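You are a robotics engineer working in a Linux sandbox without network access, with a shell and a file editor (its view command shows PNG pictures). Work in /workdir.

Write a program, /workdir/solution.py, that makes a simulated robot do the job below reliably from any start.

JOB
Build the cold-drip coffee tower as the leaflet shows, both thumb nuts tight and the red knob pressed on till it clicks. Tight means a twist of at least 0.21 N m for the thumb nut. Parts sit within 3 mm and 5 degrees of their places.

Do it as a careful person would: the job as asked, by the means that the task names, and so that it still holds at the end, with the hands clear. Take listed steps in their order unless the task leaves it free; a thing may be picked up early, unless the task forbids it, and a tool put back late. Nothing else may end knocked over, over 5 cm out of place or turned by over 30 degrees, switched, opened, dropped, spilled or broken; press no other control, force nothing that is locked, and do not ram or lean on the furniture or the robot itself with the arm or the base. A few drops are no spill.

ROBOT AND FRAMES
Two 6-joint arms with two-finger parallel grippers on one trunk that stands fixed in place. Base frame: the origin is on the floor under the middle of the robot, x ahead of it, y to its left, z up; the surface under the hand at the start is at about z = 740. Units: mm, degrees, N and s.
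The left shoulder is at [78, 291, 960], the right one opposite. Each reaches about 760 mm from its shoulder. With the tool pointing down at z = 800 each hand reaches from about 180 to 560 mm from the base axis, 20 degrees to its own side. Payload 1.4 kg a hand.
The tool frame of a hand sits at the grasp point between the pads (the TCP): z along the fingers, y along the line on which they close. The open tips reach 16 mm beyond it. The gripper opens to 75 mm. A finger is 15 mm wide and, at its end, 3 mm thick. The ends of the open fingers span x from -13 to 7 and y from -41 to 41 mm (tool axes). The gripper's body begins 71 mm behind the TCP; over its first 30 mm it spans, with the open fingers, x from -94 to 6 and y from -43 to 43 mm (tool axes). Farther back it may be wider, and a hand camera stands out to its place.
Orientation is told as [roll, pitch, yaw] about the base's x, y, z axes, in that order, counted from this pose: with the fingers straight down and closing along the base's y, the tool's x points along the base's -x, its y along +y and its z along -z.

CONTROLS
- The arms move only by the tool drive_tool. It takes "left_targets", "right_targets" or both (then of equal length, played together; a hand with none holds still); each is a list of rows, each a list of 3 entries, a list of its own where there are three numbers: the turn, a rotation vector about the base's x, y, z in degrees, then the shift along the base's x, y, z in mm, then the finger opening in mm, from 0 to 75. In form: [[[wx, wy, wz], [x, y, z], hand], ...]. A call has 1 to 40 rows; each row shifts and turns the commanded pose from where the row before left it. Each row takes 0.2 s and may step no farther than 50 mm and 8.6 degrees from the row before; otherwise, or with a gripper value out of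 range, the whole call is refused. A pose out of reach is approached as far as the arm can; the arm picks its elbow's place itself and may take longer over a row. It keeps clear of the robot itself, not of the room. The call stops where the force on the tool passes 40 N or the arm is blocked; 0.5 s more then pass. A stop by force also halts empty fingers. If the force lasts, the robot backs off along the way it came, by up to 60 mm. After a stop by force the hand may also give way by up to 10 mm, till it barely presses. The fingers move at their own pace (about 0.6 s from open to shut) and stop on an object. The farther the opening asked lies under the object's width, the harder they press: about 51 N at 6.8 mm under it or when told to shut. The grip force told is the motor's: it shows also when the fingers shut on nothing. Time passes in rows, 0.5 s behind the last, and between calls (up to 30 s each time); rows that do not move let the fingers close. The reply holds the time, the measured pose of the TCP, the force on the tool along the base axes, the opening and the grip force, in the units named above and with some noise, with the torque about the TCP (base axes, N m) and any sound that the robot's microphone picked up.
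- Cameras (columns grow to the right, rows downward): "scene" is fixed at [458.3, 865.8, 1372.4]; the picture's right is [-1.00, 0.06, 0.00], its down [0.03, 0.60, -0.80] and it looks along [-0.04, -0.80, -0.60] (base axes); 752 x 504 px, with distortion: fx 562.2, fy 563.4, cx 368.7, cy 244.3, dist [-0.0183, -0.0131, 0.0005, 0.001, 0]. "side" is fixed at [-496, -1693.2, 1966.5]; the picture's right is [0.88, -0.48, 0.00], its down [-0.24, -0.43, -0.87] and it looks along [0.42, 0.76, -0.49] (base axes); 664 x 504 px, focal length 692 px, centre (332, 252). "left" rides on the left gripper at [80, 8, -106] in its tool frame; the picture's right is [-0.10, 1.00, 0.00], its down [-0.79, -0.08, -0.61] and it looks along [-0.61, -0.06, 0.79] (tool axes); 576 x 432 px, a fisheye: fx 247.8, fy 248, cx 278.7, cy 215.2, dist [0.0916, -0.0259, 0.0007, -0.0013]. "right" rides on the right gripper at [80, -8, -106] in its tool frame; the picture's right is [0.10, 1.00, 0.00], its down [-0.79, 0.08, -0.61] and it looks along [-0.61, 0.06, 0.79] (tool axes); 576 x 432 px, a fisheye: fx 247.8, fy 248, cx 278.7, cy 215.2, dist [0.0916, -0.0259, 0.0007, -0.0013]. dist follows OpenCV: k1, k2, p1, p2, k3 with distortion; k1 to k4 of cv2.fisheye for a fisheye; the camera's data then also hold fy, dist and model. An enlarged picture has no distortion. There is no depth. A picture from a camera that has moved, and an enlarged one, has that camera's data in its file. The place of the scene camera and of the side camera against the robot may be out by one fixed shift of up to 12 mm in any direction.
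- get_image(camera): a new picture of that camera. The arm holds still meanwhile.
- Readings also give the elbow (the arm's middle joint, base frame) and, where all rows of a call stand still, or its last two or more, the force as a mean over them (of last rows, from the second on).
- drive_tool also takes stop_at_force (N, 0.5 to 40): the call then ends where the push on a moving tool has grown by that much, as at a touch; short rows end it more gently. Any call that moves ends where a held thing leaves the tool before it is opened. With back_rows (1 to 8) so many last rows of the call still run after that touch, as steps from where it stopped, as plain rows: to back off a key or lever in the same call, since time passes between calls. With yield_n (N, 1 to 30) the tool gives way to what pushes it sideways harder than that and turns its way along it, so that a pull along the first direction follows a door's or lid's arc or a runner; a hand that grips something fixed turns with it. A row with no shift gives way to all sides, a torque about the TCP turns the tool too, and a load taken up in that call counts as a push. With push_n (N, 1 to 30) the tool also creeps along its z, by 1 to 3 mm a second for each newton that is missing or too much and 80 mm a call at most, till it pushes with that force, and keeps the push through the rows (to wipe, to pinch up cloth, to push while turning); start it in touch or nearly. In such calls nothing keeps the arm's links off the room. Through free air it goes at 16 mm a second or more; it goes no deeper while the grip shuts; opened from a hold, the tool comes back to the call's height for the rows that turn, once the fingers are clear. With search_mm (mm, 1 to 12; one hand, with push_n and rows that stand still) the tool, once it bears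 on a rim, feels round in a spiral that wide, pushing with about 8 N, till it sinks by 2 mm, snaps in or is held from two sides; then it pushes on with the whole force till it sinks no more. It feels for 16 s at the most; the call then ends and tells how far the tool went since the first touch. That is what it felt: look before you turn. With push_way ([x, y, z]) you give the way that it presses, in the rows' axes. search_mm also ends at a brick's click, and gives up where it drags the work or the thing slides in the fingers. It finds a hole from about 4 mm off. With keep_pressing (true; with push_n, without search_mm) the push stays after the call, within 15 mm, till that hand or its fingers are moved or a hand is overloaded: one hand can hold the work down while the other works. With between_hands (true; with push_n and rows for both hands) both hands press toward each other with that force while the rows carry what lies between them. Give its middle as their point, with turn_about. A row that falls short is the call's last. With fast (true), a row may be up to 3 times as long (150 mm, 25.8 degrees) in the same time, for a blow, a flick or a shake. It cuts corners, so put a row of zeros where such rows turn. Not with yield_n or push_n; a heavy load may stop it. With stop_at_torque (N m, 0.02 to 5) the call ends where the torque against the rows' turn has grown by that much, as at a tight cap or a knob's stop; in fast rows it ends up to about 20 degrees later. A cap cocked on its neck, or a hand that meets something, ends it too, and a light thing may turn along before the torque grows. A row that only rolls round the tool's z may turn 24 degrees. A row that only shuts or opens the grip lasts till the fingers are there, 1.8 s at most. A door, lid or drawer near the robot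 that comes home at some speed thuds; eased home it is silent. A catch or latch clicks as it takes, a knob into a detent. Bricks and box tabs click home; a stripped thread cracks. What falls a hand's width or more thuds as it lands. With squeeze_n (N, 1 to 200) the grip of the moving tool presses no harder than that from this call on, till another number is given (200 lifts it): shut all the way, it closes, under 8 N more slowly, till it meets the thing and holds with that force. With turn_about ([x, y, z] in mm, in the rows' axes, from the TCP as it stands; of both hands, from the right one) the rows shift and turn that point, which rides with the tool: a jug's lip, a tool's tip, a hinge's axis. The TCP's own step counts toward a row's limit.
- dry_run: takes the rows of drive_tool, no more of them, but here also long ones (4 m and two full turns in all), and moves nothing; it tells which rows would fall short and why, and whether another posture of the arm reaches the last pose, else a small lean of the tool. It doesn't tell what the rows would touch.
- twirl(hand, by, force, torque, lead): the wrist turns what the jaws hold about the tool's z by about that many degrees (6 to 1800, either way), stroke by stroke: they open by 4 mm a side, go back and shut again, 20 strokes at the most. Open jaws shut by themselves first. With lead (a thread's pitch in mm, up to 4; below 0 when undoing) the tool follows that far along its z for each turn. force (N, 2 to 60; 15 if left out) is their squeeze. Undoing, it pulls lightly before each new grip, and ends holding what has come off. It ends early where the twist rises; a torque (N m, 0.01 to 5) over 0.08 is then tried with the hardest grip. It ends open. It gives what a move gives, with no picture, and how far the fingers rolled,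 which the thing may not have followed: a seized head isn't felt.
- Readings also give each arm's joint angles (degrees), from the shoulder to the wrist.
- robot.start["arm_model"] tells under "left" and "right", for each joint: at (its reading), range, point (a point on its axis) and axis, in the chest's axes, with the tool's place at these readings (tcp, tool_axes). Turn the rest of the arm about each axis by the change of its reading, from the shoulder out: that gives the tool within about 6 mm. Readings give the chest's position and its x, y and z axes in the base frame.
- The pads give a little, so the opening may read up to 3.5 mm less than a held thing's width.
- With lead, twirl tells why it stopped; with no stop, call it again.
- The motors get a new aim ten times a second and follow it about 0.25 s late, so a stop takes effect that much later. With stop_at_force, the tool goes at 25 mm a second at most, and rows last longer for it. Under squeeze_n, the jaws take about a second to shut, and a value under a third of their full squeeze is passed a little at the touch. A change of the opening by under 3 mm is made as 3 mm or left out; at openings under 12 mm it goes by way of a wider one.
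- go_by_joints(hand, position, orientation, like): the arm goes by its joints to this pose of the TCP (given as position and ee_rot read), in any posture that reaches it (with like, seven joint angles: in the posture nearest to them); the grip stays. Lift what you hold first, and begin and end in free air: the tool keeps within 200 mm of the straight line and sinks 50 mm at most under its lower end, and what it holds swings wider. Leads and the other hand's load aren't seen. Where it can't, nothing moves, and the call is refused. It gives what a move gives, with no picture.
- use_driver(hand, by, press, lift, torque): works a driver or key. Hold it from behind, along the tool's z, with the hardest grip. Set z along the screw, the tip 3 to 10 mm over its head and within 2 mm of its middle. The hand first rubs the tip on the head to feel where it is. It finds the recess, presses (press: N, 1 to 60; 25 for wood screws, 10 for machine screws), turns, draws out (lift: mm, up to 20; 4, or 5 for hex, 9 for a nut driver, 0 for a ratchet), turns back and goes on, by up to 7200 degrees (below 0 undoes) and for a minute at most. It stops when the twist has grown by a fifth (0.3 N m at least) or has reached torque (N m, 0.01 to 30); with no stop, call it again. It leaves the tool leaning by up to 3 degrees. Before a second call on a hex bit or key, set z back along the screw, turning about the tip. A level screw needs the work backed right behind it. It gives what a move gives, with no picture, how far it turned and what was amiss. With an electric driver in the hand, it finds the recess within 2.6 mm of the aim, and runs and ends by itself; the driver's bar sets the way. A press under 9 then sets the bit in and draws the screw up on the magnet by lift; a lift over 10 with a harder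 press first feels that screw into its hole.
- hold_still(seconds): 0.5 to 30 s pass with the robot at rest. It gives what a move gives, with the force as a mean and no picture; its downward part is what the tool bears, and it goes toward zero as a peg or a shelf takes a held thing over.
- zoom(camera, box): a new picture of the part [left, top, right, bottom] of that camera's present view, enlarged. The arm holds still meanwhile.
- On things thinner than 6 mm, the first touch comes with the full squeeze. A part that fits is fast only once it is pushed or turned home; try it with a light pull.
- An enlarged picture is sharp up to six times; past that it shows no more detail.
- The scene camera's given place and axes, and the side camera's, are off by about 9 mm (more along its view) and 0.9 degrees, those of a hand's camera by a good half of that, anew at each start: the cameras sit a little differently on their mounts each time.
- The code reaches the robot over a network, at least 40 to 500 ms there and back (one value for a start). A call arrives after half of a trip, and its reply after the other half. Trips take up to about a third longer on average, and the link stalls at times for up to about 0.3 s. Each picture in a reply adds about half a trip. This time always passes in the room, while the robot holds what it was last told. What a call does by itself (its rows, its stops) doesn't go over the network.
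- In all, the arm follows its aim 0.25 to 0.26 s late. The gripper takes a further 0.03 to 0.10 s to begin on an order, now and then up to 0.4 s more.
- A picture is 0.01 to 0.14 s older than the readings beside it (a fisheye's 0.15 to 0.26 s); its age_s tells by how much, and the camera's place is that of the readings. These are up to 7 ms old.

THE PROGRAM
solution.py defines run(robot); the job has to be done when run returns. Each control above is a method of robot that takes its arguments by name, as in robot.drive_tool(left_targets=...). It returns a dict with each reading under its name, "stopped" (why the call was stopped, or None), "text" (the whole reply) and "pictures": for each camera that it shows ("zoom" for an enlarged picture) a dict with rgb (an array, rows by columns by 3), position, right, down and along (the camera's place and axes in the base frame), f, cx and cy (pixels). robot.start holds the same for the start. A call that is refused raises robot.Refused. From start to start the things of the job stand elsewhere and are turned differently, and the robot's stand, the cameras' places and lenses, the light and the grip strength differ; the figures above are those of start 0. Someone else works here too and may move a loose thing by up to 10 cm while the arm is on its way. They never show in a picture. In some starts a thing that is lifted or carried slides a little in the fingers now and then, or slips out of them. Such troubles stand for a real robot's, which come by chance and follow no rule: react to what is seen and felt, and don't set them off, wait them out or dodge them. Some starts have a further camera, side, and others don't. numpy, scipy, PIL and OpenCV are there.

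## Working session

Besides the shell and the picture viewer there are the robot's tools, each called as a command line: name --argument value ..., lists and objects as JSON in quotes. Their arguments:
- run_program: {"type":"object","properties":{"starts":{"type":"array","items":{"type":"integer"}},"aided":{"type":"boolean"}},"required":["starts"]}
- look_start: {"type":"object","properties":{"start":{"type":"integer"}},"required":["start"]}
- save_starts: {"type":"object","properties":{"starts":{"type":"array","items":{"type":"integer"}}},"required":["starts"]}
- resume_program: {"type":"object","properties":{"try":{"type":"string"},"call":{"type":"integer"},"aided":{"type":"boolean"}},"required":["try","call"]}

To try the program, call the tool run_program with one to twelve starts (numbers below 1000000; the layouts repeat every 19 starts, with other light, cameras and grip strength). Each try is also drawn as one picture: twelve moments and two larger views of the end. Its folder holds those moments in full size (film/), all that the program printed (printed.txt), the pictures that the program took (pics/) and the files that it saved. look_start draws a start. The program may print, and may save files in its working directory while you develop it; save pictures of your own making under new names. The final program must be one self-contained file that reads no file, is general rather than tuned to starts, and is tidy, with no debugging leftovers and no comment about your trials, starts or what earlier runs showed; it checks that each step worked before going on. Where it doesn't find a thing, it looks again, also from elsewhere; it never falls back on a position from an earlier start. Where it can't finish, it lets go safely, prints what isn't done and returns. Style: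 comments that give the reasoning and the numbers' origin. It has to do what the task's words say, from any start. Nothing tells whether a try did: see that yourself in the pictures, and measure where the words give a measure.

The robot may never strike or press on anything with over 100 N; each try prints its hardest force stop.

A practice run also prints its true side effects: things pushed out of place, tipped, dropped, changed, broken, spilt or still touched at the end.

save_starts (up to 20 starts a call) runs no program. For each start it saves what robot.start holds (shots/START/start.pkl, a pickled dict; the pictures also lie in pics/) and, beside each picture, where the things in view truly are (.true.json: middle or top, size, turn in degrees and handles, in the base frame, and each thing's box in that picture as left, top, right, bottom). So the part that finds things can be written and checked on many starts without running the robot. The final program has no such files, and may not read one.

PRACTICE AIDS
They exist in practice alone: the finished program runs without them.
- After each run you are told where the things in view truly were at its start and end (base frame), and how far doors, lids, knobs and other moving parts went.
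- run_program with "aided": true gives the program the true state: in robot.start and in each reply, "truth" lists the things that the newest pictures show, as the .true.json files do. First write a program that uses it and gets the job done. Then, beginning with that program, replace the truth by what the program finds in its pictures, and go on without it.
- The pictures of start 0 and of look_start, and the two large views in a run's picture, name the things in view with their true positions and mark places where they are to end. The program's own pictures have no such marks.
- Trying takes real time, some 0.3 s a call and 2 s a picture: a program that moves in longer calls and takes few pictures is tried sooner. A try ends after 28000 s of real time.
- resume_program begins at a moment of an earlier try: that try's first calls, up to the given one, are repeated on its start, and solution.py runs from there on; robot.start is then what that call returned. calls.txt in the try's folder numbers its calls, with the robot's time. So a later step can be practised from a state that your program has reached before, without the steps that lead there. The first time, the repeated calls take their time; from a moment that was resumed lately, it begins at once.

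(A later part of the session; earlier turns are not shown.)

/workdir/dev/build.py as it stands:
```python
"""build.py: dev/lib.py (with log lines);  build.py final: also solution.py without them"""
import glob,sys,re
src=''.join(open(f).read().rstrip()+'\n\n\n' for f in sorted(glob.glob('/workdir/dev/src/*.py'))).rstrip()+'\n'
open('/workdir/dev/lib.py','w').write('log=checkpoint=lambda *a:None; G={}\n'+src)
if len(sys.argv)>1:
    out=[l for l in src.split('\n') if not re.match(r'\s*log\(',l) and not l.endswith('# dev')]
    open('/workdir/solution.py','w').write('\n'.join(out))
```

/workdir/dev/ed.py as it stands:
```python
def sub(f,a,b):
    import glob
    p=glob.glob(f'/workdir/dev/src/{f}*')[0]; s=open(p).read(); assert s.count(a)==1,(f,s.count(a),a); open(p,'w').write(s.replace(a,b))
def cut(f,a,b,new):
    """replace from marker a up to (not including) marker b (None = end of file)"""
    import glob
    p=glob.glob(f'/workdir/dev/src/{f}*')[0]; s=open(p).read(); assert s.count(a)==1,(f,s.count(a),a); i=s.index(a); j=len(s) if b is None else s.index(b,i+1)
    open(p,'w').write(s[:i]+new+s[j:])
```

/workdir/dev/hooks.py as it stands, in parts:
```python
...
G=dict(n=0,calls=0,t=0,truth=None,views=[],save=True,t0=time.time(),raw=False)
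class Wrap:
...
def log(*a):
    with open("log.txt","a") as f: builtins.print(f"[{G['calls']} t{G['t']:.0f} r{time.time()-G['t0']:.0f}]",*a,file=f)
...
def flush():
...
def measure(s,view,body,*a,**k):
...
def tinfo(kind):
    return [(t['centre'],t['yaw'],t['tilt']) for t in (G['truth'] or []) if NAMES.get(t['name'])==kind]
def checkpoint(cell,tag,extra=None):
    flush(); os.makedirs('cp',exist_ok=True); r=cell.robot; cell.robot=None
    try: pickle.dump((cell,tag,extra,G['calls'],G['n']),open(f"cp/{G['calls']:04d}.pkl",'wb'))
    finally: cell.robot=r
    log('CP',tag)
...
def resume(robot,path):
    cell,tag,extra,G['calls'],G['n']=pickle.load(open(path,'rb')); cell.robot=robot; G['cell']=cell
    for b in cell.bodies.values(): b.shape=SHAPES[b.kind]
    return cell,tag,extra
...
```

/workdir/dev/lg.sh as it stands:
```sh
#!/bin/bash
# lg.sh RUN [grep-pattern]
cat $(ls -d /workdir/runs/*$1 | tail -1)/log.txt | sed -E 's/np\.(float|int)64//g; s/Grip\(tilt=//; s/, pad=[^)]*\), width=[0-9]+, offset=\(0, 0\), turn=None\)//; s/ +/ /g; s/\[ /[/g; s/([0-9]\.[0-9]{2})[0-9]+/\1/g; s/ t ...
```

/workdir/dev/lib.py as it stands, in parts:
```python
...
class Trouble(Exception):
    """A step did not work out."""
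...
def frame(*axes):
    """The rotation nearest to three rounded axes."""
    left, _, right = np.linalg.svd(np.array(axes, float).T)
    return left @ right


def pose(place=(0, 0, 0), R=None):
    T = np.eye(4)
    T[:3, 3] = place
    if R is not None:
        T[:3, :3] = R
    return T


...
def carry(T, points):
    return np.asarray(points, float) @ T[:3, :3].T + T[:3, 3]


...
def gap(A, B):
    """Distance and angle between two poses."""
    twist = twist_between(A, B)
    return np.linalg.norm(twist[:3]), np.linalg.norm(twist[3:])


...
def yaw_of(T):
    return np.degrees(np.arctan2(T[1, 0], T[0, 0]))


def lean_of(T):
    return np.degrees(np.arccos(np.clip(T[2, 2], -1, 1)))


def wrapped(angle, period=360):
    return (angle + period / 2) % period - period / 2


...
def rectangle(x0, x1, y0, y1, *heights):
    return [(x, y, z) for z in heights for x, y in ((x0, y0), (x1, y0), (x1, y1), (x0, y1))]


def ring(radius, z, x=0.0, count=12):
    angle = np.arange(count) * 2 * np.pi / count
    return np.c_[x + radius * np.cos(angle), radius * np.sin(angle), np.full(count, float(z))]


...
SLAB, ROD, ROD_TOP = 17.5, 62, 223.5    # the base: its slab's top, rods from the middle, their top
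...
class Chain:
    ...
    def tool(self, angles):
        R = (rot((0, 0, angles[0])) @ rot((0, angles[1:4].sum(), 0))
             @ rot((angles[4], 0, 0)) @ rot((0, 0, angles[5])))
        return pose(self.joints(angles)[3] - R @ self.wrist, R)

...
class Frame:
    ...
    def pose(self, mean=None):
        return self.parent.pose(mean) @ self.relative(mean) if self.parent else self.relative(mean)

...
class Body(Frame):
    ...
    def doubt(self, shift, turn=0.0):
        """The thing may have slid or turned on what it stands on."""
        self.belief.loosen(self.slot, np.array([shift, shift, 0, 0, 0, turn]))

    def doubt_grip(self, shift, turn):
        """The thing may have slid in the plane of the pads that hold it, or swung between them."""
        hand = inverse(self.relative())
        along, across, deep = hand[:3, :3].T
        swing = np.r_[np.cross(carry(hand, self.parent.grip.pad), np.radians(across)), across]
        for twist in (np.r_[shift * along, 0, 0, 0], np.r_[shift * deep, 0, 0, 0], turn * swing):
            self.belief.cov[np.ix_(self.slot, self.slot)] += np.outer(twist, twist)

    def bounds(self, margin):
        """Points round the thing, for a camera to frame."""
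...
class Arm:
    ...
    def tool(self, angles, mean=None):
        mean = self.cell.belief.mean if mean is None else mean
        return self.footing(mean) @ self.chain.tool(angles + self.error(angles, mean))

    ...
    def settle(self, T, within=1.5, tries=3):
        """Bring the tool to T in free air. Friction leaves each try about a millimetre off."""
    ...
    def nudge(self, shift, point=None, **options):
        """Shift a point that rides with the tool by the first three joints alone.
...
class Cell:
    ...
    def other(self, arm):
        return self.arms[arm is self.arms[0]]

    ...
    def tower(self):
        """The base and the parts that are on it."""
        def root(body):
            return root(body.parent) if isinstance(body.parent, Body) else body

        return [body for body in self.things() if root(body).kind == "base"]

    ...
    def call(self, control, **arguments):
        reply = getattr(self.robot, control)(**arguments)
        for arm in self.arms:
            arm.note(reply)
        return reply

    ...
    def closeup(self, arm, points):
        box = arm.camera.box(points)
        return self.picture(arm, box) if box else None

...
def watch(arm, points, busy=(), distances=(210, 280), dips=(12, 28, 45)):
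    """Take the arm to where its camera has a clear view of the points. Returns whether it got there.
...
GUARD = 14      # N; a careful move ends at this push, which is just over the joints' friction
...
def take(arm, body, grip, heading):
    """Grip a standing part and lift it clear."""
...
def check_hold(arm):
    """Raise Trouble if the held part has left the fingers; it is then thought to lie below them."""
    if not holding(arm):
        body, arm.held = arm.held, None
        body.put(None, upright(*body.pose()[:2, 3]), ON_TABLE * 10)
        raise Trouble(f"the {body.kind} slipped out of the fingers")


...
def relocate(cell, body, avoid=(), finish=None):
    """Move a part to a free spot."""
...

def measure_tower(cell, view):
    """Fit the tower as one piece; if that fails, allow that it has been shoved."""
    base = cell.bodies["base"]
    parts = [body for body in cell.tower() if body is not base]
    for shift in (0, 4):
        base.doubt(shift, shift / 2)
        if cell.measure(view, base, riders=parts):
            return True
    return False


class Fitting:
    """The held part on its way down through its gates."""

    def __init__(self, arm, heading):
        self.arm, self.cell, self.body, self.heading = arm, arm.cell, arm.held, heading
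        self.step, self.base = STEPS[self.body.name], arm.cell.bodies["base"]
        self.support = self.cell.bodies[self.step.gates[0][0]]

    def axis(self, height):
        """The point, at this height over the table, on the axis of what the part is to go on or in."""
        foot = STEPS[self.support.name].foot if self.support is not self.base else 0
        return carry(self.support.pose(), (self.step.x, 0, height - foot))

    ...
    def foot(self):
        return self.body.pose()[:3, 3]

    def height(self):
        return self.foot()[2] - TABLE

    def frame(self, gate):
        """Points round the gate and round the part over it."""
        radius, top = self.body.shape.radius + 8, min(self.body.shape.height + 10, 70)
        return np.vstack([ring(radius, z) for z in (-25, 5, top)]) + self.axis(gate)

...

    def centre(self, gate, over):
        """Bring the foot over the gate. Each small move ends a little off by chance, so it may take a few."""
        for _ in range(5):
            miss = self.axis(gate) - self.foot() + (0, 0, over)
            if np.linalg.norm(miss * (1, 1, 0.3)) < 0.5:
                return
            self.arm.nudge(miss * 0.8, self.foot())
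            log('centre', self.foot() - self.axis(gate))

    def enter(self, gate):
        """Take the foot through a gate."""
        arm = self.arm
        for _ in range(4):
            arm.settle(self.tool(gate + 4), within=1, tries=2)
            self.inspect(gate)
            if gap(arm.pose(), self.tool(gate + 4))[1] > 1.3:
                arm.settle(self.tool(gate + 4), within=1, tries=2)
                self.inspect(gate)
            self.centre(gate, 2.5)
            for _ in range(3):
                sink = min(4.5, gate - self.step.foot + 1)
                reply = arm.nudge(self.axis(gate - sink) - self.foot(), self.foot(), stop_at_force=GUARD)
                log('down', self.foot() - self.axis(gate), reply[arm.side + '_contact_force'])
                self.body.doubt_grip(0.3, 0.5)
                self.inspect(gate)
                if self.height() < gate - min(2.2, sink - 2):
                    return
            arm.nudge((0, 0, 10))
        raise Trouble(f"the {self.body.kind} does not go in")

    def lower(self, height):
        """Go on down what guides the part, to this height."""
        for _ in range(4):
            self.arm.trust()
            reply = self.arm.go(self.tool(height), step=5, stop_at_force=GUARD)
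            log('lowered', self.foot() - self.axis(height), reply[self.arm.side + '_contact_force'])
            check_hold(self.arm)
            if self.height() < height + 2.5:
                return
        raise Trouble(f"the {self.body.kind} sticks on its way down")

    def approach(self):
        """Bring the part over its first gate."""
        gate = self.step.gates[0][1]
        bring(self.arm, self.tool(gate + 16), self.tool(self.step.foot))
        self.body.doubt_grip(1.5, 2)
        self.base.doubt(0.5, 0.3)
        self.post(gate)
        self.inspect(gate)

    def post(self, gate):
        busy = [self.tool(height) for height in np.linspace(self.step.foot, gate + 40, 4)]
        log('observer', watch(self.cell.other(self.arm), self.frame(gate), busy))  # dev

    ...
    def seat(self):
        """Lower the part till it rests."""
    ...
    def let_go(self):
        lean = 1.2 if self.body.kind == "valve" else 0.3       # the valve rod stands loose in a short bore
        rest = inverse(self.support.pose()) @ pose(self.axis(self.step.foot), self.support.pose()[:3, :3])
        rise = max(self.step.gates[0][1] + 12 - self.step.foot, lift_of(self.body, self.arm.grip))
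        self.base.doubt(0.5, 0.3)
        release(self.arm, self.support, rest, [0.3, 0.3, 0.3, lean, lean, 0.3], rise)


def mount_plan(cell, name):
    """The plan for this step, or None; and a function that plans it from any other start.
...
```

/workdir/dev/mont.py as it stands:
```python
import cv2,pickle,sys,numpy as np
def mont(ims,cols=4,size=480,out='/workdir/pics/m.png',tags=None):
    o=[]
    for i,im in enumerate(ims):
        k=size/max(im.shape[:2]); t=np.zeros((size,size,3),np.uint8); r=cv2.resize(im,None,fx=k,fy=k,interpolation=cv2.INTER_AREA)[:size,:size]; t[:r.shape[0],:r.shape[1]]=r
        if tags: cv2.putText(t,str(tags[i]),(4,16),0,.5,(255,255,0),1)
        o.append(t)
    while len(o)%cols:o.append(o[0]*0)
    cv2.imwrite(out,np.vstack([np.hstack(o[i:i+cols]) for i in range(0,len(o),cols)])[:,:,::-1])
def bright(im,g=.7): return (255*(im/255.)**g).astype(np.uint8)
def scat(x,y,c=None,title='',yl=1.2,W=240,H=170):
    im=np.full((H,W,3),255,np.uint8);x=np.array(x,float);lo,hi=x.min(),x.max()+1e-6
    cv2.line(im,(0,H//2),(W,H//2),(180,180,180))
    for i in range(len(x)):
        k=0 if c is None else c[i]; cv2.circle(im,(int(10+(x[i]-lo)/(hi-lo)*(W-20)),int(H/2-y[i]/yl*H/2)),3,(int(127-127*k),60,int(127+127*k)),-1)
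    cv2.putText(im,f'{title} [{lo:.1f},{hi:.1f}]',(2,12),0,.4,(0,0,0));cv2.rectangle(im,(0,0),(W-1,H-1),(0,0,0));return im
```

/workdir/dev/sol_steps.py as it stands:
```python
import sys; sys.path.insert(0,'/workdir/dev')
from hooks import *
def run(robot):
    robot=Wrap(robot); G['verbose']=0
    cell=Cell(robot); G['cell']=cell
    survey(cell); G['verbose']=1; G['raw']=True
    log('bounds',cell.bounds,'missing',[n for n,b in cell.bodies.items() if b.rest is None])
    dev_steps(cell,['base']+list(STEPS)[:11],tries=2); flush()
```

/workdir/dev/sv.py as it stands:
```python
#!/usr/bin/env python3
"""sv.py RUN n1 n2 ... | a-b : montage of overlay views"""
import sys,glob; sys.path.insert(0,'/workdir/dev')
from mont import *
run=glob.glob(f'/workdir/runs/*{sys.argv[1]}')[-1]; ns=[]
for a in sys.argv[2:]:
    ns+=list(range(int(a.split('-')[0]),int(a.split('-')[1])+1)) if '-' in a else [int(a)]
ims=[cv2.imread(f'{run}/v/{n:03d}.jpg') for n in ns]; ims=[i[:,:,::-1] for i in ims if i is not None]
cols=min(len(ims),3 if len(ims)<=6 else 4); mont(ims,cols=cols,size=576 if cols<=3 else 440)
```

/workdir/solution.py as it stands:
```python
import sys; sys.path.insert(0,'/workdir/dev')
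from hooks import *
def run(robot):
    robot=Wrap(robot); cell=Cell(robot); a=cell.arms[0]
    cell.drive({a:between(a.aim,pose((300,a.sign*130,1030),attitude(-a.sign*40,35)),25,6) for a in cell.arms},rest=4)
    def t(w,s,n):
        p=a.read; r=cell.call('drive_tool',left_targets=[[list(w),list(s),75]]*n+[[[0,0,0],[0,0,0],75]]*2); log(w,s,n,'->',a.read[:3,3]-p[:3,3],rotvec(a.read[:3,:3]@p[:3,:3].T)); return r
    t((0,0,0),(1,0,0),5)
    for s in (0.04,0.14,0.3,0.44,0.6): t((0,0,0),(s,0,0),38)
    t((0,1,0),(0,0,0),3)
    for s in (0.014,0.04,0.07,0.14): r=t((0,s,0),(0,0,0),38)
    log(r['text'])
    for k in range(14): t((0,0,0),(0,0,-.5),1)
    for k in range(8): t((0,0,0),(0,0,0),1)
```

View /workdir/pics/m.png

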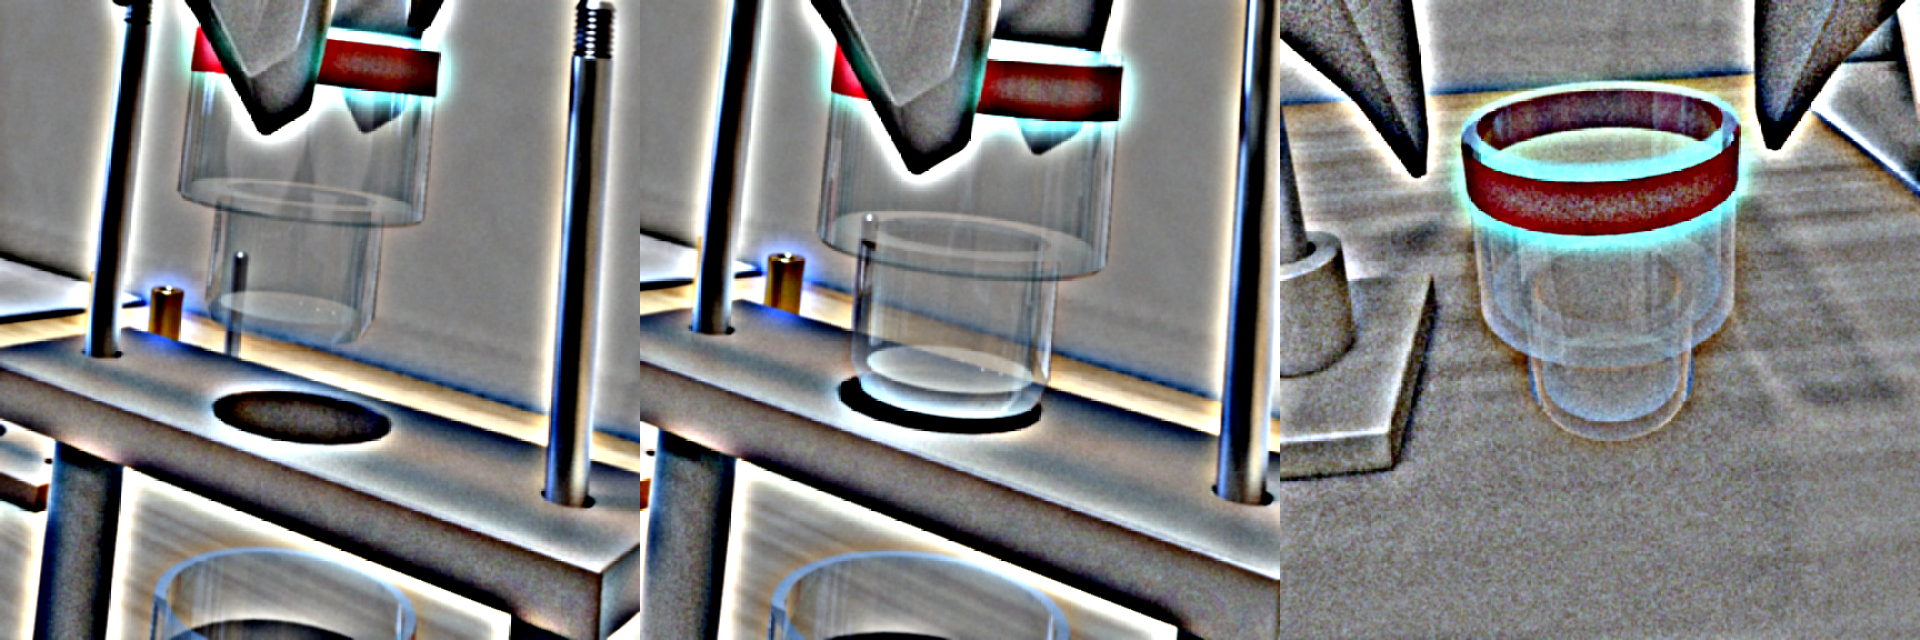

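```bash
cd /workdir; dev/lg.sh 018_start10 'plan|inspect|centre|down|lowered|seated|DONE|TROUBLE|STOPPED' | cut -c1-120 | head -120
```

```text
[57 r130] STOPPED drive_tool stopped in row 6 (right hand): the force on the tool changed by as much as was asked; the c
[57 r130] set down at [402.84 -98.65 740.55] 0.18
[78 r171] DONE base [289.09 -0.82 851.25] truth [([282.0, -3.0, 852.0], -88.0, 0)] base [([282.0, -3.0, 852.0], -88.0, 0
[78 r171] plan long 2 18.3 left (68, tip=73, (15), (-90))
[94 r207] inspect [4.14 9.51 11.69] lean 0.6 yaw -0.5
[98 r212] inspect [-1.04 -1. 4.46] lean 0.4 yaw -1.7
[99 r213] centre [0.45 -0.39 3.23]
[100 r215] centre [1.61 -0.24 2.61]
[101 r216] centre [0.4 -1.33 2.93]
[102 r218] centre [-1.42 0.05 2.87]
[103 r220] centre [-0.45 0.48 1.67]
[104 r222] down [1.05 -0.56 -2.79] [-0.9, 0.5, -0.2]
[106 r224] inspect [-0.23 0.23 -2.28] lean 1.7 yaw -1.9
[108 r239] lowered [0.69 -0.21 -0.28] [0.9, 0.7, 0.8]
[109 r241] seated [0.55 -0.6 -1.36] [-1.6, 1.7, 0.5]
[111 r245] DONE long 2 [287.43 61.29 807.5 ] truth [([539.0, 449.0, 800.0], -90.0, 0), ([280.0, 58.0, 808.0], 161.0, 0)]
[111 r246] plan long 1 20.4 left (68, tip=73, (15), (-60))
[127 r295] inspect [0.17 7.08 14.37] lean 0.6 yaw 28.7
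[131 r302] inspect [1.06 0.16 4.05] lean 0.3 yaw 28.5
[132 r304] centre [1.14 0.13 2.72]
[133 r306] centre [-0.73 -0.78 2.41]
[134 r308] centre [-0.19 -0.47 2.11]
[135 r309] centre [0.38 -0.19 2.13]
[136 r312] down [0.67 -0.16 -1.94] [-0.4, 1.6, 1.4]
[138 r315] inspect [-0.56 -1.39 -1.46] lean 0.2 yaw 28.3
[139 r317] down [1.96 -1.28 -2.61] [-2.6, 2.6, 3.1]
[141 r320] inspect [0.16 -1.04 -2.03] lean 0.9 yaw 28.4
[142 r322] down [0.78 -1.77 -3. ] [-1.0, 2.0, 2.8]
[144 r324] inspect [0.19 -1.3 -2.14] lean 1.5 yaw 28.4
[149 r334] inspect [1.25 1.05 3.64] lean 0.3 yaw 28.7
[150 r335] centre [0.38 0.37 3.09]
[151 r337] centre [0.4 0.43 2.99]
[152 r338] centre [-0.28 -0.08 2.58]
[153 r340] down [-0.09 -0.61 -4.86] [-0.2, 0.6, -1.4]
[155 r342] inspect [0.63 -0.18 -3.89] lean 1.1 yaw 28.4
[157 r358] lowered [-0.89 -1.73 2.03] [0.7, -0.7, -0.5]
[158 r361] seated [-0.83 -1.6 -2.61] [-0.5, 2.4, -0.8]
[160 r365] DONE long 1 [291.12 -62.8 807.5 ] truth [([283.0, -67.0, 808.0], -172.0, 0), ([276.0, 57.0, 808.0], 163.0, 0)
[160 r365] plan carafe 12.1 left (25, tip=60, (-30), (0))
[177 r394] inspect [-0.08 -1.24 16.68] lean 0.7 yaw 86.6
[181 r400] inspect [-0.1 0.52 3.42] lean 0.3 yaw 86.7
[182 r402] centre [-0.42 0.5 3.45]
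[183 r403] centre [-0.25 -0.47 1.9 ]
[184 r405] centre [-0.14 -0.68 2.04]
[185 r407] centre [0.39 -0.38 2.25]
[186 r409] centre [0.39 -0.38 2.25]
[187 r411] down [0.43 0.93 -3.41] [-1.2, 1.6, 0.0]
[189 r414] inspect [0.7 0.53 -3.73] lean 1.2 yaw 86.8
[190 r422] lowered [-0.53 -0.61 0.8 ] [-0.1, -0.1, -0.5]
[194 r434] inspect [1.46 -1.09 4.49] lean 0.2 yaw 86.7
[195 r436] centre [-0.3 -0.32 2.37]
[196 r438] down [0.03 -0.3 -3.63] [-0.9, 2.1, 2.1]
[198 r441] inspect [0.66 0.15 -3.56] lean 0.7 yaw 86.7
[199 r444] lowered [1. 0.51 -1.2 ] [0.2, -1.3, 2.3]
[200 r446] STOPPED drive_tool stopped in row 3 (left hand): the force on the tool changed by as much as was asked; the c
[200 r446] seated [0.9 0.42 0.71] [-0.6, 0.3, 3.5]
[201 r448] seated [0.78 0.44 0.07] [-1.0, 0.3, 5.9]
[203 r452] DONE carafe [286.25 -3.18 794.5 ] truth [([280.0, -5.0, 795.0], -77.0, 0)] base [([280.0, -5.0, 852.0], -87.0
[203 r452] plan shelf 1 15.4 left (25, tip=2.5, pad=(1.5, 0, 12), width=56, offset=(0, 0), turn=0), (64.92), (-86.64))
[218 r496] inspect [-0.43 3.74 16.25] lean 1.0 yaw 0.2
[222 r502] inspect [-1.65 -0.64 2.88] lean 0.3 yaw -0.3
[223 r503] centre [-0.01 0.19 2.82]
[224 r506] down [0.53 -0.09 -0.34] [-1.6, 1.6, 3.7]
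[226 r509] inspect [-0.57 -0.98 0.22] lean 0.5 yaw 0.0
[227 r512] down [0.75 -1.07 -0.52] [-1.2, 1.4, 12.6]
[229 r515] inspect [-0.31 -1.48 0.04] lean 0.5 yaw 0.0
[230 r518] down [0.36 -1.68 -1.05] [-3.8, 5.7, 18.4]
[232 r521] inspect [-0.53 -1.8 0.24] lean 0.7 yaw 0.1
[237 r532] inspect [-0.1 0.8 0.32] lean 0.8 yaw 0.2
[238 r534] centre [-1.02 2.39 1.81]
[239 r536] centre [1.18 -0.08 4.16]
[240 r537] centre [0.64 -0.18 4.03]
[241 r539] centre [-0.22 -1.01 3.29]
[242 r540] centre [-0.88 1.08 1.06]
[243 r542] down [0.41 0.53 -5.01] [-0.7, 1.5, -2.3]
[245 r545] inspect [-0.31 0.22 -4.57] lean 1.6 yaw 0.1
[246 r547] STOPPED drive_tool stopped in row 5 (left hand): the force on the tool changed by as much as was asked; the c
[246 r547] lowered [0.28 0.12 92.68] [-2.2, 1.9, -0.3]
[247 r555] lowered [0.79 1.82 0.95] [0.4, -0.5, 0.1]
[248 r557] STOPPED drive_tool stopped in row 4 (left hand): the force on the tool changed by as much as was asked; the c
[248 r557] seated [0.94 1.19 0.14] [-1.6, -0.2, 2.8]
[250 r560] DONE shelf 1 [287.66 -2.59 863.5 ] truth [([450.0, 339.0, 746.0], -84.0, 0), ([280.0, -5.0, 864.0], 94.0, 0)]
[250 r561] plan cup 19.3 left (35, tip=44, (0), (-75))
[265 r594] inspect [-0.14 7.7 19.47] lean 0.5 yaw 12.7
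[268 r598] inspect [-0.6 -2.01 3.49] lean 0.1 yaw 10.9
[269 r600] centre [-0.09 -0.48 1.71]
[270 r601] centre [-0.29 -0.17 1.42]
[271 r604] down [-0.01 0.83 -3.66] [-1.6, 1.2, -0.5]
[273 r608] inspect [-0.98 -1.87 -3.75] lean 1.2 yaw 10.7
[274 r612] lowered [1.03 -0.22 0.8 ] [-0.7, -0.1, 1.1]
[275 r614] STOPPED drive_tool stopped in row 4 (left hand): the force on the tool changed by as much as was asked; the c
[275 r614] seated [1.2 -0.86 0.41] [-1.7, 0.8, 1.8]
[277 r617] DONE cup [288.68 0. 876.54] truth [([280.0, -5.0, 877.0], -75.0, 0)] base [([280.0, -5.0, 852.0], -87.0, 0)]
[277 r617] plan mesh 21.8 right (24, tip=19, (-15), (60))
[291 r653] inspect [3.78 2.22 14.21] lean 0.8 yaw -33.9
[295 r659] inspect [0.36 1.36 4.77] lean 0.3 yaw -33.5
[296 r661] centre [-0.64 -0.67 2.83]
[297 r662] centre [0.82 -0.45 2.86]
[298 r664] centre [0.15 0.11 3.23]
[299 r667] down [1.51 1.39 -4.01] [-0.8, -1.5, -0.4]
[301 r670] inspect [0.78 2.88 -3.52] lean 0.9 yaw -33.3
[302 r677] lowered [-3.25 -2.41 0.11] [0.1, 0.4, 0.1]
[303 r680] seated [-2.06 -2.43 -0.48] [0.2, -1.0, 2.1]
[305 r684] DONE mesh [288.98 -0.54 886.47] truth [([278.0, -6.0, 887.0], 139.0, 0)] base [([280.0, -5.0, 852.0], -87.0, 
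[305 r684] plan short 2 22.0 left (45, tip=45, (0), (-45))
[323 r736] inspect [-1.45 1.1 17.51] lean 0.1 yaw 41.6
[327 r742] inspect [0.35 0.71 1.9 ] lean 0.2 yaw 44.3
[328 r744] centre [0.17 0.49 1.92]
[329 r746] centre [0.06 0.27 2.12]
[330 r748] down [-0.08 -0.04 -3.3 ] [-0.7, 1.0, -1.6]
[332 r750] inspect [-0.03 0.57 -2.77] lean 1.0 yaw 44.3
[333 r759] lowered [-0.5 0.72 -0.08] [-0.2, 0.8, 0.6]
[334 r761] STOPPED drive_tool stopped in row 3 (left hand): the force on the tool changed by as much as was asked; the c
[334 r761] seated [-0.21 0.58 0.12] [-2.5, 1.9, 2.6]
[336 r764] DONE short 2 [284.94 59.36 904.5 ] truth [([541.0, 349.0, 785.0], -89.0, 0), ([276.0, 57.0, 905.0], -134.0, 0
[336 r764] plan short 1 21.4 left (45, tip=45, (0), (-60))
[351 r797] inspect [-4.13 -2.46 17.15] lean 0.8 yaw 28.1
[355 r802] inspect [-0.73 -0.57 3.61] lean 0.4 yaw 28.8
[356 r803] centre [0.54 -0.42 2.71]
[357 r804] centre [0.54 -0.33 2.61]
```

```bash
cd /workdir; cat > /tmp/e.py <<'E'
import sys; sys.path.insert(0,'/workdir/dev')
from ed import *
cut('80','def measure_tower','class Fitting','''def measure_tower(cell, view):
    """Fit the tower as one piece; if that fails, allow that it has been shoved."""
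    base = cell.bodies["base"]
    parts = [body for body in cell.tower() if body.kind not in ("base", "mesh")]    # the mesh is behind glass
    for shift in (0, 4):
        base.doubt(shift, shift / 2)
        if cell.measure(view, base, least=0.5, riders=parts):
            return True
    return False


''')
cut('80','    def frame(self, gate):','    def centre(','''    def frame(self, gate, wide=True):
        """Points round the gate and the part over it. A wide frame takes in both rods, as one alone is ambiguous."""
        radius, top = max(self.body.shape.radius + 8, 35), min(self.body.shape.height + 10, 70)
        rods = carry(self.base.pose(), rectangle(-ROD - 10, ROD + 10, -5, 5, min(gate, ROD_TOP) - 25))
        return np.vstack([ring(radius, z) + self.axis(gate) for z in (-25, 5, top)] + [rods] * wide)

    def inspect(self, gate):
        """Measure the part against the tower with both cameras."""
        check_hold(self.arm)
        self.base.doubt(0.6, 0.4)
        self.body.doubt_grip(0.7, 1)
        seen = False
        for arm in (self.cell.other(self.arm), self.arm):
            view = self.cell.closeup(arm, np.vstack([self.frame(gate, arm is not self.arm), self.body.bounds(5)]))
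            if measure_tower(self.cell, view):
                if self.support is not self.base:
                    self.cell.measure(view, self.support, most=4)
                if not self.cell.measure(view, self.body, least=0.5):
                    self.body.doubt_grip(3, 5)
                    if not self.cell.measure(view, self.body, least=0.5):
                        continue
                seen = True
        log('inspect', self.foot() - self.axis(gate), 'lean', round(lean_of(self.body.pose()), 1), 'yaw', wrapped(yaw_of(self.body.pose()) - yaw_of(self.base.pose()), 180).round(1))
        if not seen:
            raise Trouble(f"the {self.body.kind} is not as it should be in the fingers")

''')
cut('80','    def enter(self, gate):','    def lower(','''    def square(self, gate):
        """Bring the part upright just over the gate, as the cameras see it."""
        for count in range(3):
            distance, angle = gap(self.arm.pose(), self.tool(gate + 4))
            if distance < 4 and angle < 1.3 + 0.3 * count:
                break
            self.arm.settle(self.tool(gate + 4), within=1, tries=2)
            self.inspect(gate)
        self.centre(gate, 2)

    def enter(self, gate):
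        """Take the foot through a gate. A part that lands on the rim is lifted again, never forced."""
        sink = min(4.5, gate - self.step.foot + 1)
        for _ in range(10):
            self.square(gate)
            reply = self.arm.nudge(self.axis(gate - sink) - self.foot(), self.foot(), stop_at_force=GUARD)
            log('down', self.foot() - self.axis(gate), reply[self.arm.side + '_contact_force'])
            self.inspect(gate)
            if self.height() < gate - min(2.2, sink - 2):
                return
            self.arm.nudge((0, 0, sink + 3.5), self.foot())
            self.inspect(gate)
        raise Trouble(f"the {self.body.kind} does not go in")

''')
sub('80',"""        self.body.doubt_grip(1.5, 2)
        self.base.doubt(0.5, 0.3)
        self.post(gate)""","""        self.body.doubt_grip(1.5, 2)
        self.post(gate)""")
sub('80',"""        log('observer', watch(self.cell.other(self.arm), self.frame(gate), busy))  # dev""","""        found = watch(self.cell.other(self.arm), self.frame(gate, False), busy)
        log('observer', found)""")
E
python3 /tmp/e.py; python3 dev/build.py; cp dev/sol_steps.py solution.py
```

```text
(no output)
```

run_program --starts '[10,3]' --aided true

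```text
start 10: the program ran to its end; ended at 853 s after 509 calls; force stops 0; side effects: none; picture: runs/021_start10/film.png
truly, at the start (base frame, mm): dripper base middle [370.0, 101.0, 852.0], turned -78.0 degrees; long spacer middle [540.0, 449.0, 800.0], turned -90.0 degrees; short spacer middle [540.0, 349.0, 785.0], turned -90.0 degrees; walnut shelf middle [450.0, 339.0, 746.0], turned -84.0 degrees; long spacer middle [540.0, 399.0, 800.0], turned -90.0 degrees; short spacer middle [541.0, 299.0, 785.0], turned -90.0 degrees; walnut shelf middle [335.0, 333.0, 746.0], turned -115.0 degrees; coffee carafe middle [549.0, 39.0, 777.0], turned -107.0 degrees; filter cup middle [530.0, 177.0, 773.0], turned 0.0 degrees; mesh filter middle [367.0, -320.0, 754.0], turned 64.0 degrees; shower disc middle [324.0, -67.0, 748.0], turned -115.0 degrees; seat collar middle [475.0, -82.0, 748.0], turned -43.0 degrees; water reservoir middle [508.0, -237.0, 779.0], turned -83.0 degrees; valve rod middle [541.0, 249.0, 799.0], turned -90.0 degrees; reservoir lid middle [365.0, -213.0, 748.0], turned 52.0 degrees; thumb nut middle [467.0, 516.0, 747.0], turned -89.0 degrees
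truly, at the end (base frame, mm): dripper base middle [286.0, -5.0, 852.0], turned -83.0 degrees; long spacer middle [293.0, -67.0, 808.0], turned -169.0 degrees; short spacer middle [293.0, -66.0, 905.0], turned -150.0 degrees; walnut shelf middle [286.0, -5.0, 946.0], turned -83.0 degrees; long spacer middle [279.0, 56.0, 808.0], turned 157.0 degrees; short spacer middle [279.0, 57.0, 905.0], turned -134.0 degrees; walnut shelf middle [286.0, -5.0, 864.0], turned 97.0 degrees; coffee carafe middle [287.0, -5.0, 795.0], turned -77.0 degrees; filter cup middle [286.0, -6.0, 877.0], turned -77.0 degrees; mesh filter middle [285.0, -7.0, 887.0], turned 123.0 degrees; shower disc middle [287.0, -6.0, 911.0], turned -145.0 degrees; seat collar middle [285.0, -4.0, 953.0], turned -29.0 degrees; water reservoir middle [508.0, -237.0, 779.0], turned -83.0 degrees; valve rod middle [541.0, 249.0, 799.0], turned -90.0 degrees; reservoir lid middle [365.0, -213.0, 748.0], turned 52.0 degrees; thumb nut middle [467.0, 516.0, 747.0], turned -89.0 degrees

start 3: the program ran to its end; ended at 851 s after 516 calls; force stops 0; side effects: none; picture: runs/021_start3/film.png
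truly, at the start (base frame, mm): dripper base middle [457.0, -13.0, 852.0], turned -141.0 degrees; long spacer middle [539.0, 344.0, 800.0], turned -85.0 degrees; short spacer middle [548.0, 244.0, 785.0], turned -85.0 degrees; walnut shelf middle [429.0, 205.0, 746.0], turned -89.0 degrees; long spacer middle [543.0, 294.0, 800.0], turned -85.0 degrees; short spacer middle [553.0, 194.0, 785.0], turned -85.0 degrees; walnut shelf middle [329.0, 180.0, 746.0], turned -78.0 degrees; coffee carafe middle [661.0, -37.0, 777.0], turned 98.0 degrees; filter cup middle [286.0, -162.0, 773.0], turned 16.0 degrees; mesh filter middle [410.0, -328.0, 754.0], turned 124.0 degrees; shower disc middle [446.0, -227.0, 748.0], turned -89.0 degrees; seat collar middle [497.0, -477.0, 748.0], turned 137.0 degrees; water reservoir middle [505.0, -371.0, 779.0], turned -70.0 degrees; valve rod middle [557.0, 144.0, 799.0], turned -85.0 degrees; reservoir lid middle [336.0, -427.0, 748.0], turned -134.0 degrees; thumb nut middle [283.0, 19.0, 747.0], turned -13.0 degrees
truly, at the end (base frame, mm): dripper base middle [289.0, -4.0, 852.0], turned -86.0 degrees; long spacer middle [293.0, -66.0, 808.0], turned -144.0 degrees; short spacer middle [285.0, 58.0, 905.0], turned -129.0 degrees; walnut shelf middle [289.0, -3.0, 946.0], turned -86.0 degrees; long spacer middle [285.0, 58.0, 808.0], turned -172.0 degrees; short spacer middle [293.0, -66.0, 905.0], turned -129.0 degrees; walnut shelf middle [289.0, -4.0, 864.0], turned -86.0 degrees; coffee carafe middle [289.0, -4.0, 795.0], turned 128.0 degrees; filter cup middle [289.0, -3.0, 877.0], turned 33.0 degrees; mesh filter middle [289.0, -2.0, 887.0], turned -175.0 degrees; shower disc middle [289.0, -3.0, 911.0], turned -43.0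 degrees; seat collar middle [289.0, -3.0, 953.0], turned -147.0 degrees; water reservoir middle [505.0, -371.0, 779.0], turned -70.0 degrees; valve rod middle [557.0, 145.0, 799.0], turned -85.0 degrees; reservoir lid middle [336.0, -427.0, 748.0], turned -134.0 degrees; thumb nut middle [477.0, -139.0, 747.0], turned -58.0 degrees
```

```bash
cd /workdir; for r in 021_start10 021_start3; do echo $r; dev/lg.sh $r 'plan|down|TROUBLE|BAD|CP' | grep -v CP | cut -c1-100 | awk '/plan/{printf "\n%s %s %s:", $1,$4,$5} /down/{printf " D"} /BAD/{printf " bad(%s %s %s)",$4,$6,$8} /TROUBLE/{print}' ; echo; done; ls runs/021_start10/cp; tail -3 runs/021_start10/calls.txt | cut -c1-200; head -3 runs/021_start10/calls.txt | cut -c1-200
```

```text
021_start10
 D
[75 long 2: D D D
[127 long 1: D
[154 carafe 11.5: bad(74 carafe q0.50) D D bad(77 carafe q0.48) bad(77 carafe q0.50)
[193 shelf 1: bad(79 shelf BAD) bad(79 shelf BAD)[198 r294] TROUBLE shelf 1 the shelf has been moved

[198 shelf 1: D D D
[248 cup 19.6: D
[277 mesh 21.5: D
[308 short 2: D
[341 short 1: D D D D
[402 disc 15.6: D bad(147 cup q0.34) bad(148 cup q0.30) D
[439 shelf 2: D D
[479 collar 18.6: D
021_start3
 D
[80 long 2: D D
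[122 long 1: D D
[180 carafe 13.9: D D
[216 shelf 1: D D
[253 cup 17.4: D D
[292 mesh 22.4: D D bad(114 cup q0.38) D
[342 short 2: D
[368 short 1: D
[397 disc 18.0: D
[423 shelf 2: D D D D D
[483 collar 18.3: D
0041.pkl
0075.pkl
0122.pkl
0127.pkl
0149.pkl
0154.pkl
0189.pkl
0193.pkl
0198.pkl
0243.pkl
0248.pkl
0273.pkl
0277.pkl
0304.pkl
0308.pkl
0337.pkl
0341.pkl
0398.pkl
0402.pkl
0435.pkl
0439.pkl
0475.pkl
0479.pkl
0505.pkl
507 849.7 s drive_tool
508 851.2 s drive_tool
509 852.7 s drive_tool
1 2.5 s drive_tool
2 2.6 s zoom
3 2.9 s zoom
```

```bash
cd /workdir; cat > solution.py <<'E'
import sys; sys.path.insert(0,'/workdir/dev')
from hooks import *
def run(robot):
    robot=Wrap(robot); G['verbose']=1; G['raw']=True
    cell,tag,f=resume(robot,'/workdir/runs/021_start10/cp/0505.pkl')
    f.seat(); f.let_go(); checkpoint(cell,'nut 1')
    name='nut 1'
    for _ in range(3):
        plan, finish = mount_plan(cell, name)
        body = cell.bodies[name]
        if plan: break
        relocate(cell, body, finish=finish)
    log('plan',plan.score,plan.arm.side,plan[2:])
    take(plan.arm, body, plan.grip, plan.take)
    f = Fitting(plan.arm, plan.give); f.approach(); arm=f.arm
    f.square(ROD_TOP); checkpoint(cell,'square',f)
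    r=arm.nudge(f.axis(ROD_TOP-4)-f.foot(),f.foot(),stop_at_force=GUARD); log(r['text'])
    f.inspect(ROD_TOP); checkpoint(cell,'on',f)
    for i in range(2):
        r=cell.call('twirl',hand=arm.side,by=360,force=15,lead=1.25); log(r['text']); log(arm.angles, tinfo('nut'),tinfo('base'))
        v=cell.closeup(cell.other(arm),f.frame(ROD_TOP,False))
    flush()
E
```

```text
(no output)
```

resume_program --try "021_start10" --call 505 --aided true

```text
start 10: the program ran to its end; ended at 1029 s after 31 calls; force stops 0; side effects: none; picture: runs/022_start10/film.png
truly, at the start (base frame, mm): dripper base middle [370.0, 101.0, 852.0], turned -78.0 degrees; long spacer middle [540.0, 449.0, 800.0], turned -90.0 degrees; short spacer middle [540.0, 349.0, 785.0], turned -90.0 degrees; walnut shelf middle [450.0, 339.0, 746.0], turned -84.0 degrees; long spacer middle [540.0, 399.0, 800.0], turned -90.0 degrees; short spacer middle [541.0, 299.0, 785.0], turned -90.0 degrees; walnut shelf middle [335.0, 333.0, 746.0], turned -115.0 degrees; coffee carafe middle [549.0, 39.0, 777.0], turned -107.0 degrees; filter cup middle [530.0, 177.0, 773.0], turned 0.0 degrees; mesh filter middle [367.0, -320.0, 754.0], turned 64.0 degrees; shower disc middle [324.0, -67.0, 748.0], turned -115.0 degrees; seat collar middle [475.0, -82.0, 748.0], turned -43.0 degrees; water reservoir middle [508.0, -237.0, 779.0], turned -83.0 degrees; valve rod middle [541.0, 249.0, 799.0], turned -90.0 degrees; reservoir lid middle [365.0, -213.0, 748.0], turned 52.0 degrees; thumb nut middle [467.0, 516.0, 747.0], turned -89.0 degrees
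truly, at the end (base frame, mm): dripper base middle [288.0, -3.0, 852.0], turned -85.0 degrees; long spacer middle [294.0, -65.0, 808.0], turned -171.0 degrees; short spacer middle [294.0, -65.0, 905.0], turned -151.0 degrees; walnut shelf middle [288.0, -4.0, 946.0], turned -85.0 degrees; long spacer middle [283.0, 58.0, 808.0], turned 155.0 degrees; short spacer middle [282.0, 58.0, 905.0], turned -135.0 degrees; walnut shelf middle [288.0, -4.0, 864.0], turned 95.0 degrees; coffee carafe middle [289.0, -3.0, 795.0], turned -79.0 degrees; filter cup middle [288.0, -5.0, 877.0], turned -78.0 degrees; mesh filter middle [287.0, -5.0, 887.0], turned 122.0 degrees; shower disc middle [289.0, -5.0, 911.0], turned -146.0 degrees; seat collar middle [287.0, -3.0, 953.0], turned -30.0 degrees; water reservoir middle [508.0, -237.0, 779.0], turned -83.0 degrees; valve rod middle [541.0, 249.0, 799.0], turned -90.0 degrees; reservoir lid middle [365.0, -213.0, 748.0], turned 52.0 degrees; thumb nut middle [282.0, 58.0, 964.0], turned -91.0 degrees
```

```bash
cd /workdir; W=900 dev/lg.sh 022_start10 | tail -60 | grep -v '^.*v [0-9]' ; ls runs/022_start10/v runs/022_start10/cp; python3 dev/sv.py 022_start10 $(ls runs/022_start10/v/*.jpg | tail -6 | sed -E 's/.*\/0*([0-9]+).jpg/\1/')
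```

```text
right_grip_force: 0.0
right_joint angles: [21.6, -3.0, 0.0, 103.9, 60.9, 29.6, -74.1]
right_elbow: [65.8, -297.9, 1224.0]
left joints allow a turn about the tool's z of: [110.0, -10.0]
chest position: [0.0, 0.1, 960.0]
chest axes: [[1.0, 0.0, 0.0], [0.0, 1.0, 0.0], [0.0, 0.0, 1.0]]
[532 r1002] inspect [0.35 -0.01 -2.02] lean 0.9 yaw -36.4
[532 r1002] CP on
[533 r1079] t: 956.1
left_position: [286.1, 67.1, 983.8]
left_ee_rot: [5.7, 2.4, 10.9]
left_contact_force: [-2.0, 1.1, 0.2]
left_mean force: [-1.54, 1.31, -0.77]
left_torque: [-0.01, 0.02, 0.02]
left_grip_width: 41.7
left_grip_force: 0.0
left_joint angles: [40.6, 23.2, 0.0, 76.4, 86.3, 91.6, 51.4]
left_elbow: [154.2, 219.1, 1203.0]
right_position: [300.1, -71.1, 1049.5]
right_ee_rot: [-8.9, -61.7, 111.8]
right_contact_force: [-0.5, 0.0, -0.6]
right_mean force: [-0.07, -0.17, -0.02]
right_torque: [-0.01, -0.01, 0.01]
right_grip_width: 63.2
right_grip_force: 0.1
right_joint angles: [21.7, -2.8, 0.0, 103.6, 61.0, 29.5, -74.1]
right_elbow: [67.1, -297.1, 1224.0]
chest position: [0.0, 0.1, 960.0]
chest axes: [[1.0, 0.0, 0.0], [0.0, 1.0, 0.0], [0.0, 0.0, 1.0]]
fingers rolled: 360.0
strokes: 7
[533 r1079] [-40.63 23.18 62.69 100.09 -1.67 -51.5 ] [([281.0, 58.0, 965.0], -121.0, 0)] [([287.0, -4.0, 852.0], -84.0, 0)]
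[535 r1149] t: 1029.1
left_position: [290.3, 67.5, 982.6]
left_ee_rot: [3.7, 4.8, -18.3]
left_contact_force: [-1.2, 2.1, 0.1]
left_mean force: [-1.48, 1.24, -0.58]
left_torque: [0.04, -0.02, 0.01]
left_grip_width: 41.7
left_grip_force: 0.0
left_joint angles: [42.8, 27.1, 0.0, 71.4, 87.4, 91.4, 24.4]
left_elbow: [162.9, 205.0, 1195.0]
right_position: [300.0, -71.0, 1049.5]
right_ee_rot: [-8.9, -61.7, 111.8]
right_contact_force: [-0.3, -0.2, -0.8]
right_mean force: [0.0, 0.06, 0.12]
right_torque: [0.01, -0.01, 0.03]
right_grip_width: 63.2
right_grip_force: 0.0
right_joint angles: [21.7, -2.8, 0.0, 103.7, 61.0, 29.5, -74.1]
right_elbow: [67.1, -297.1, 1224.0]
chest position: [0.0, 0.1, 960.0]
chest axes: [[1.0, 0.0, 0.0], [0.0, 1.0, 0.0], [0.0, 0.0, 1.0]]
fingers rolled: 340.0
strokes: 6
[535 r1149] [-42.8 27.11 57.68 101.1 -1.38 -24.42] [([282.0, 58.0, 964.0], -91.0, 0)] [([288.0, -3.0, 852.0], -85.0, 0)]
runs/022_start10/cp:
0509.pkl
0529.pkl
0532.pkl

runs/022_start10/v:
173.jpg
173.pkl
174.jpg
174.pkl
175.jpg
175.pkl
176.jpg
176.pkl
177.jpg
177.pkl
178.jpg
178.pkl
179.jpg
179.pkl
180.jpg
180.pkl
181.jpg
182.jpg
```

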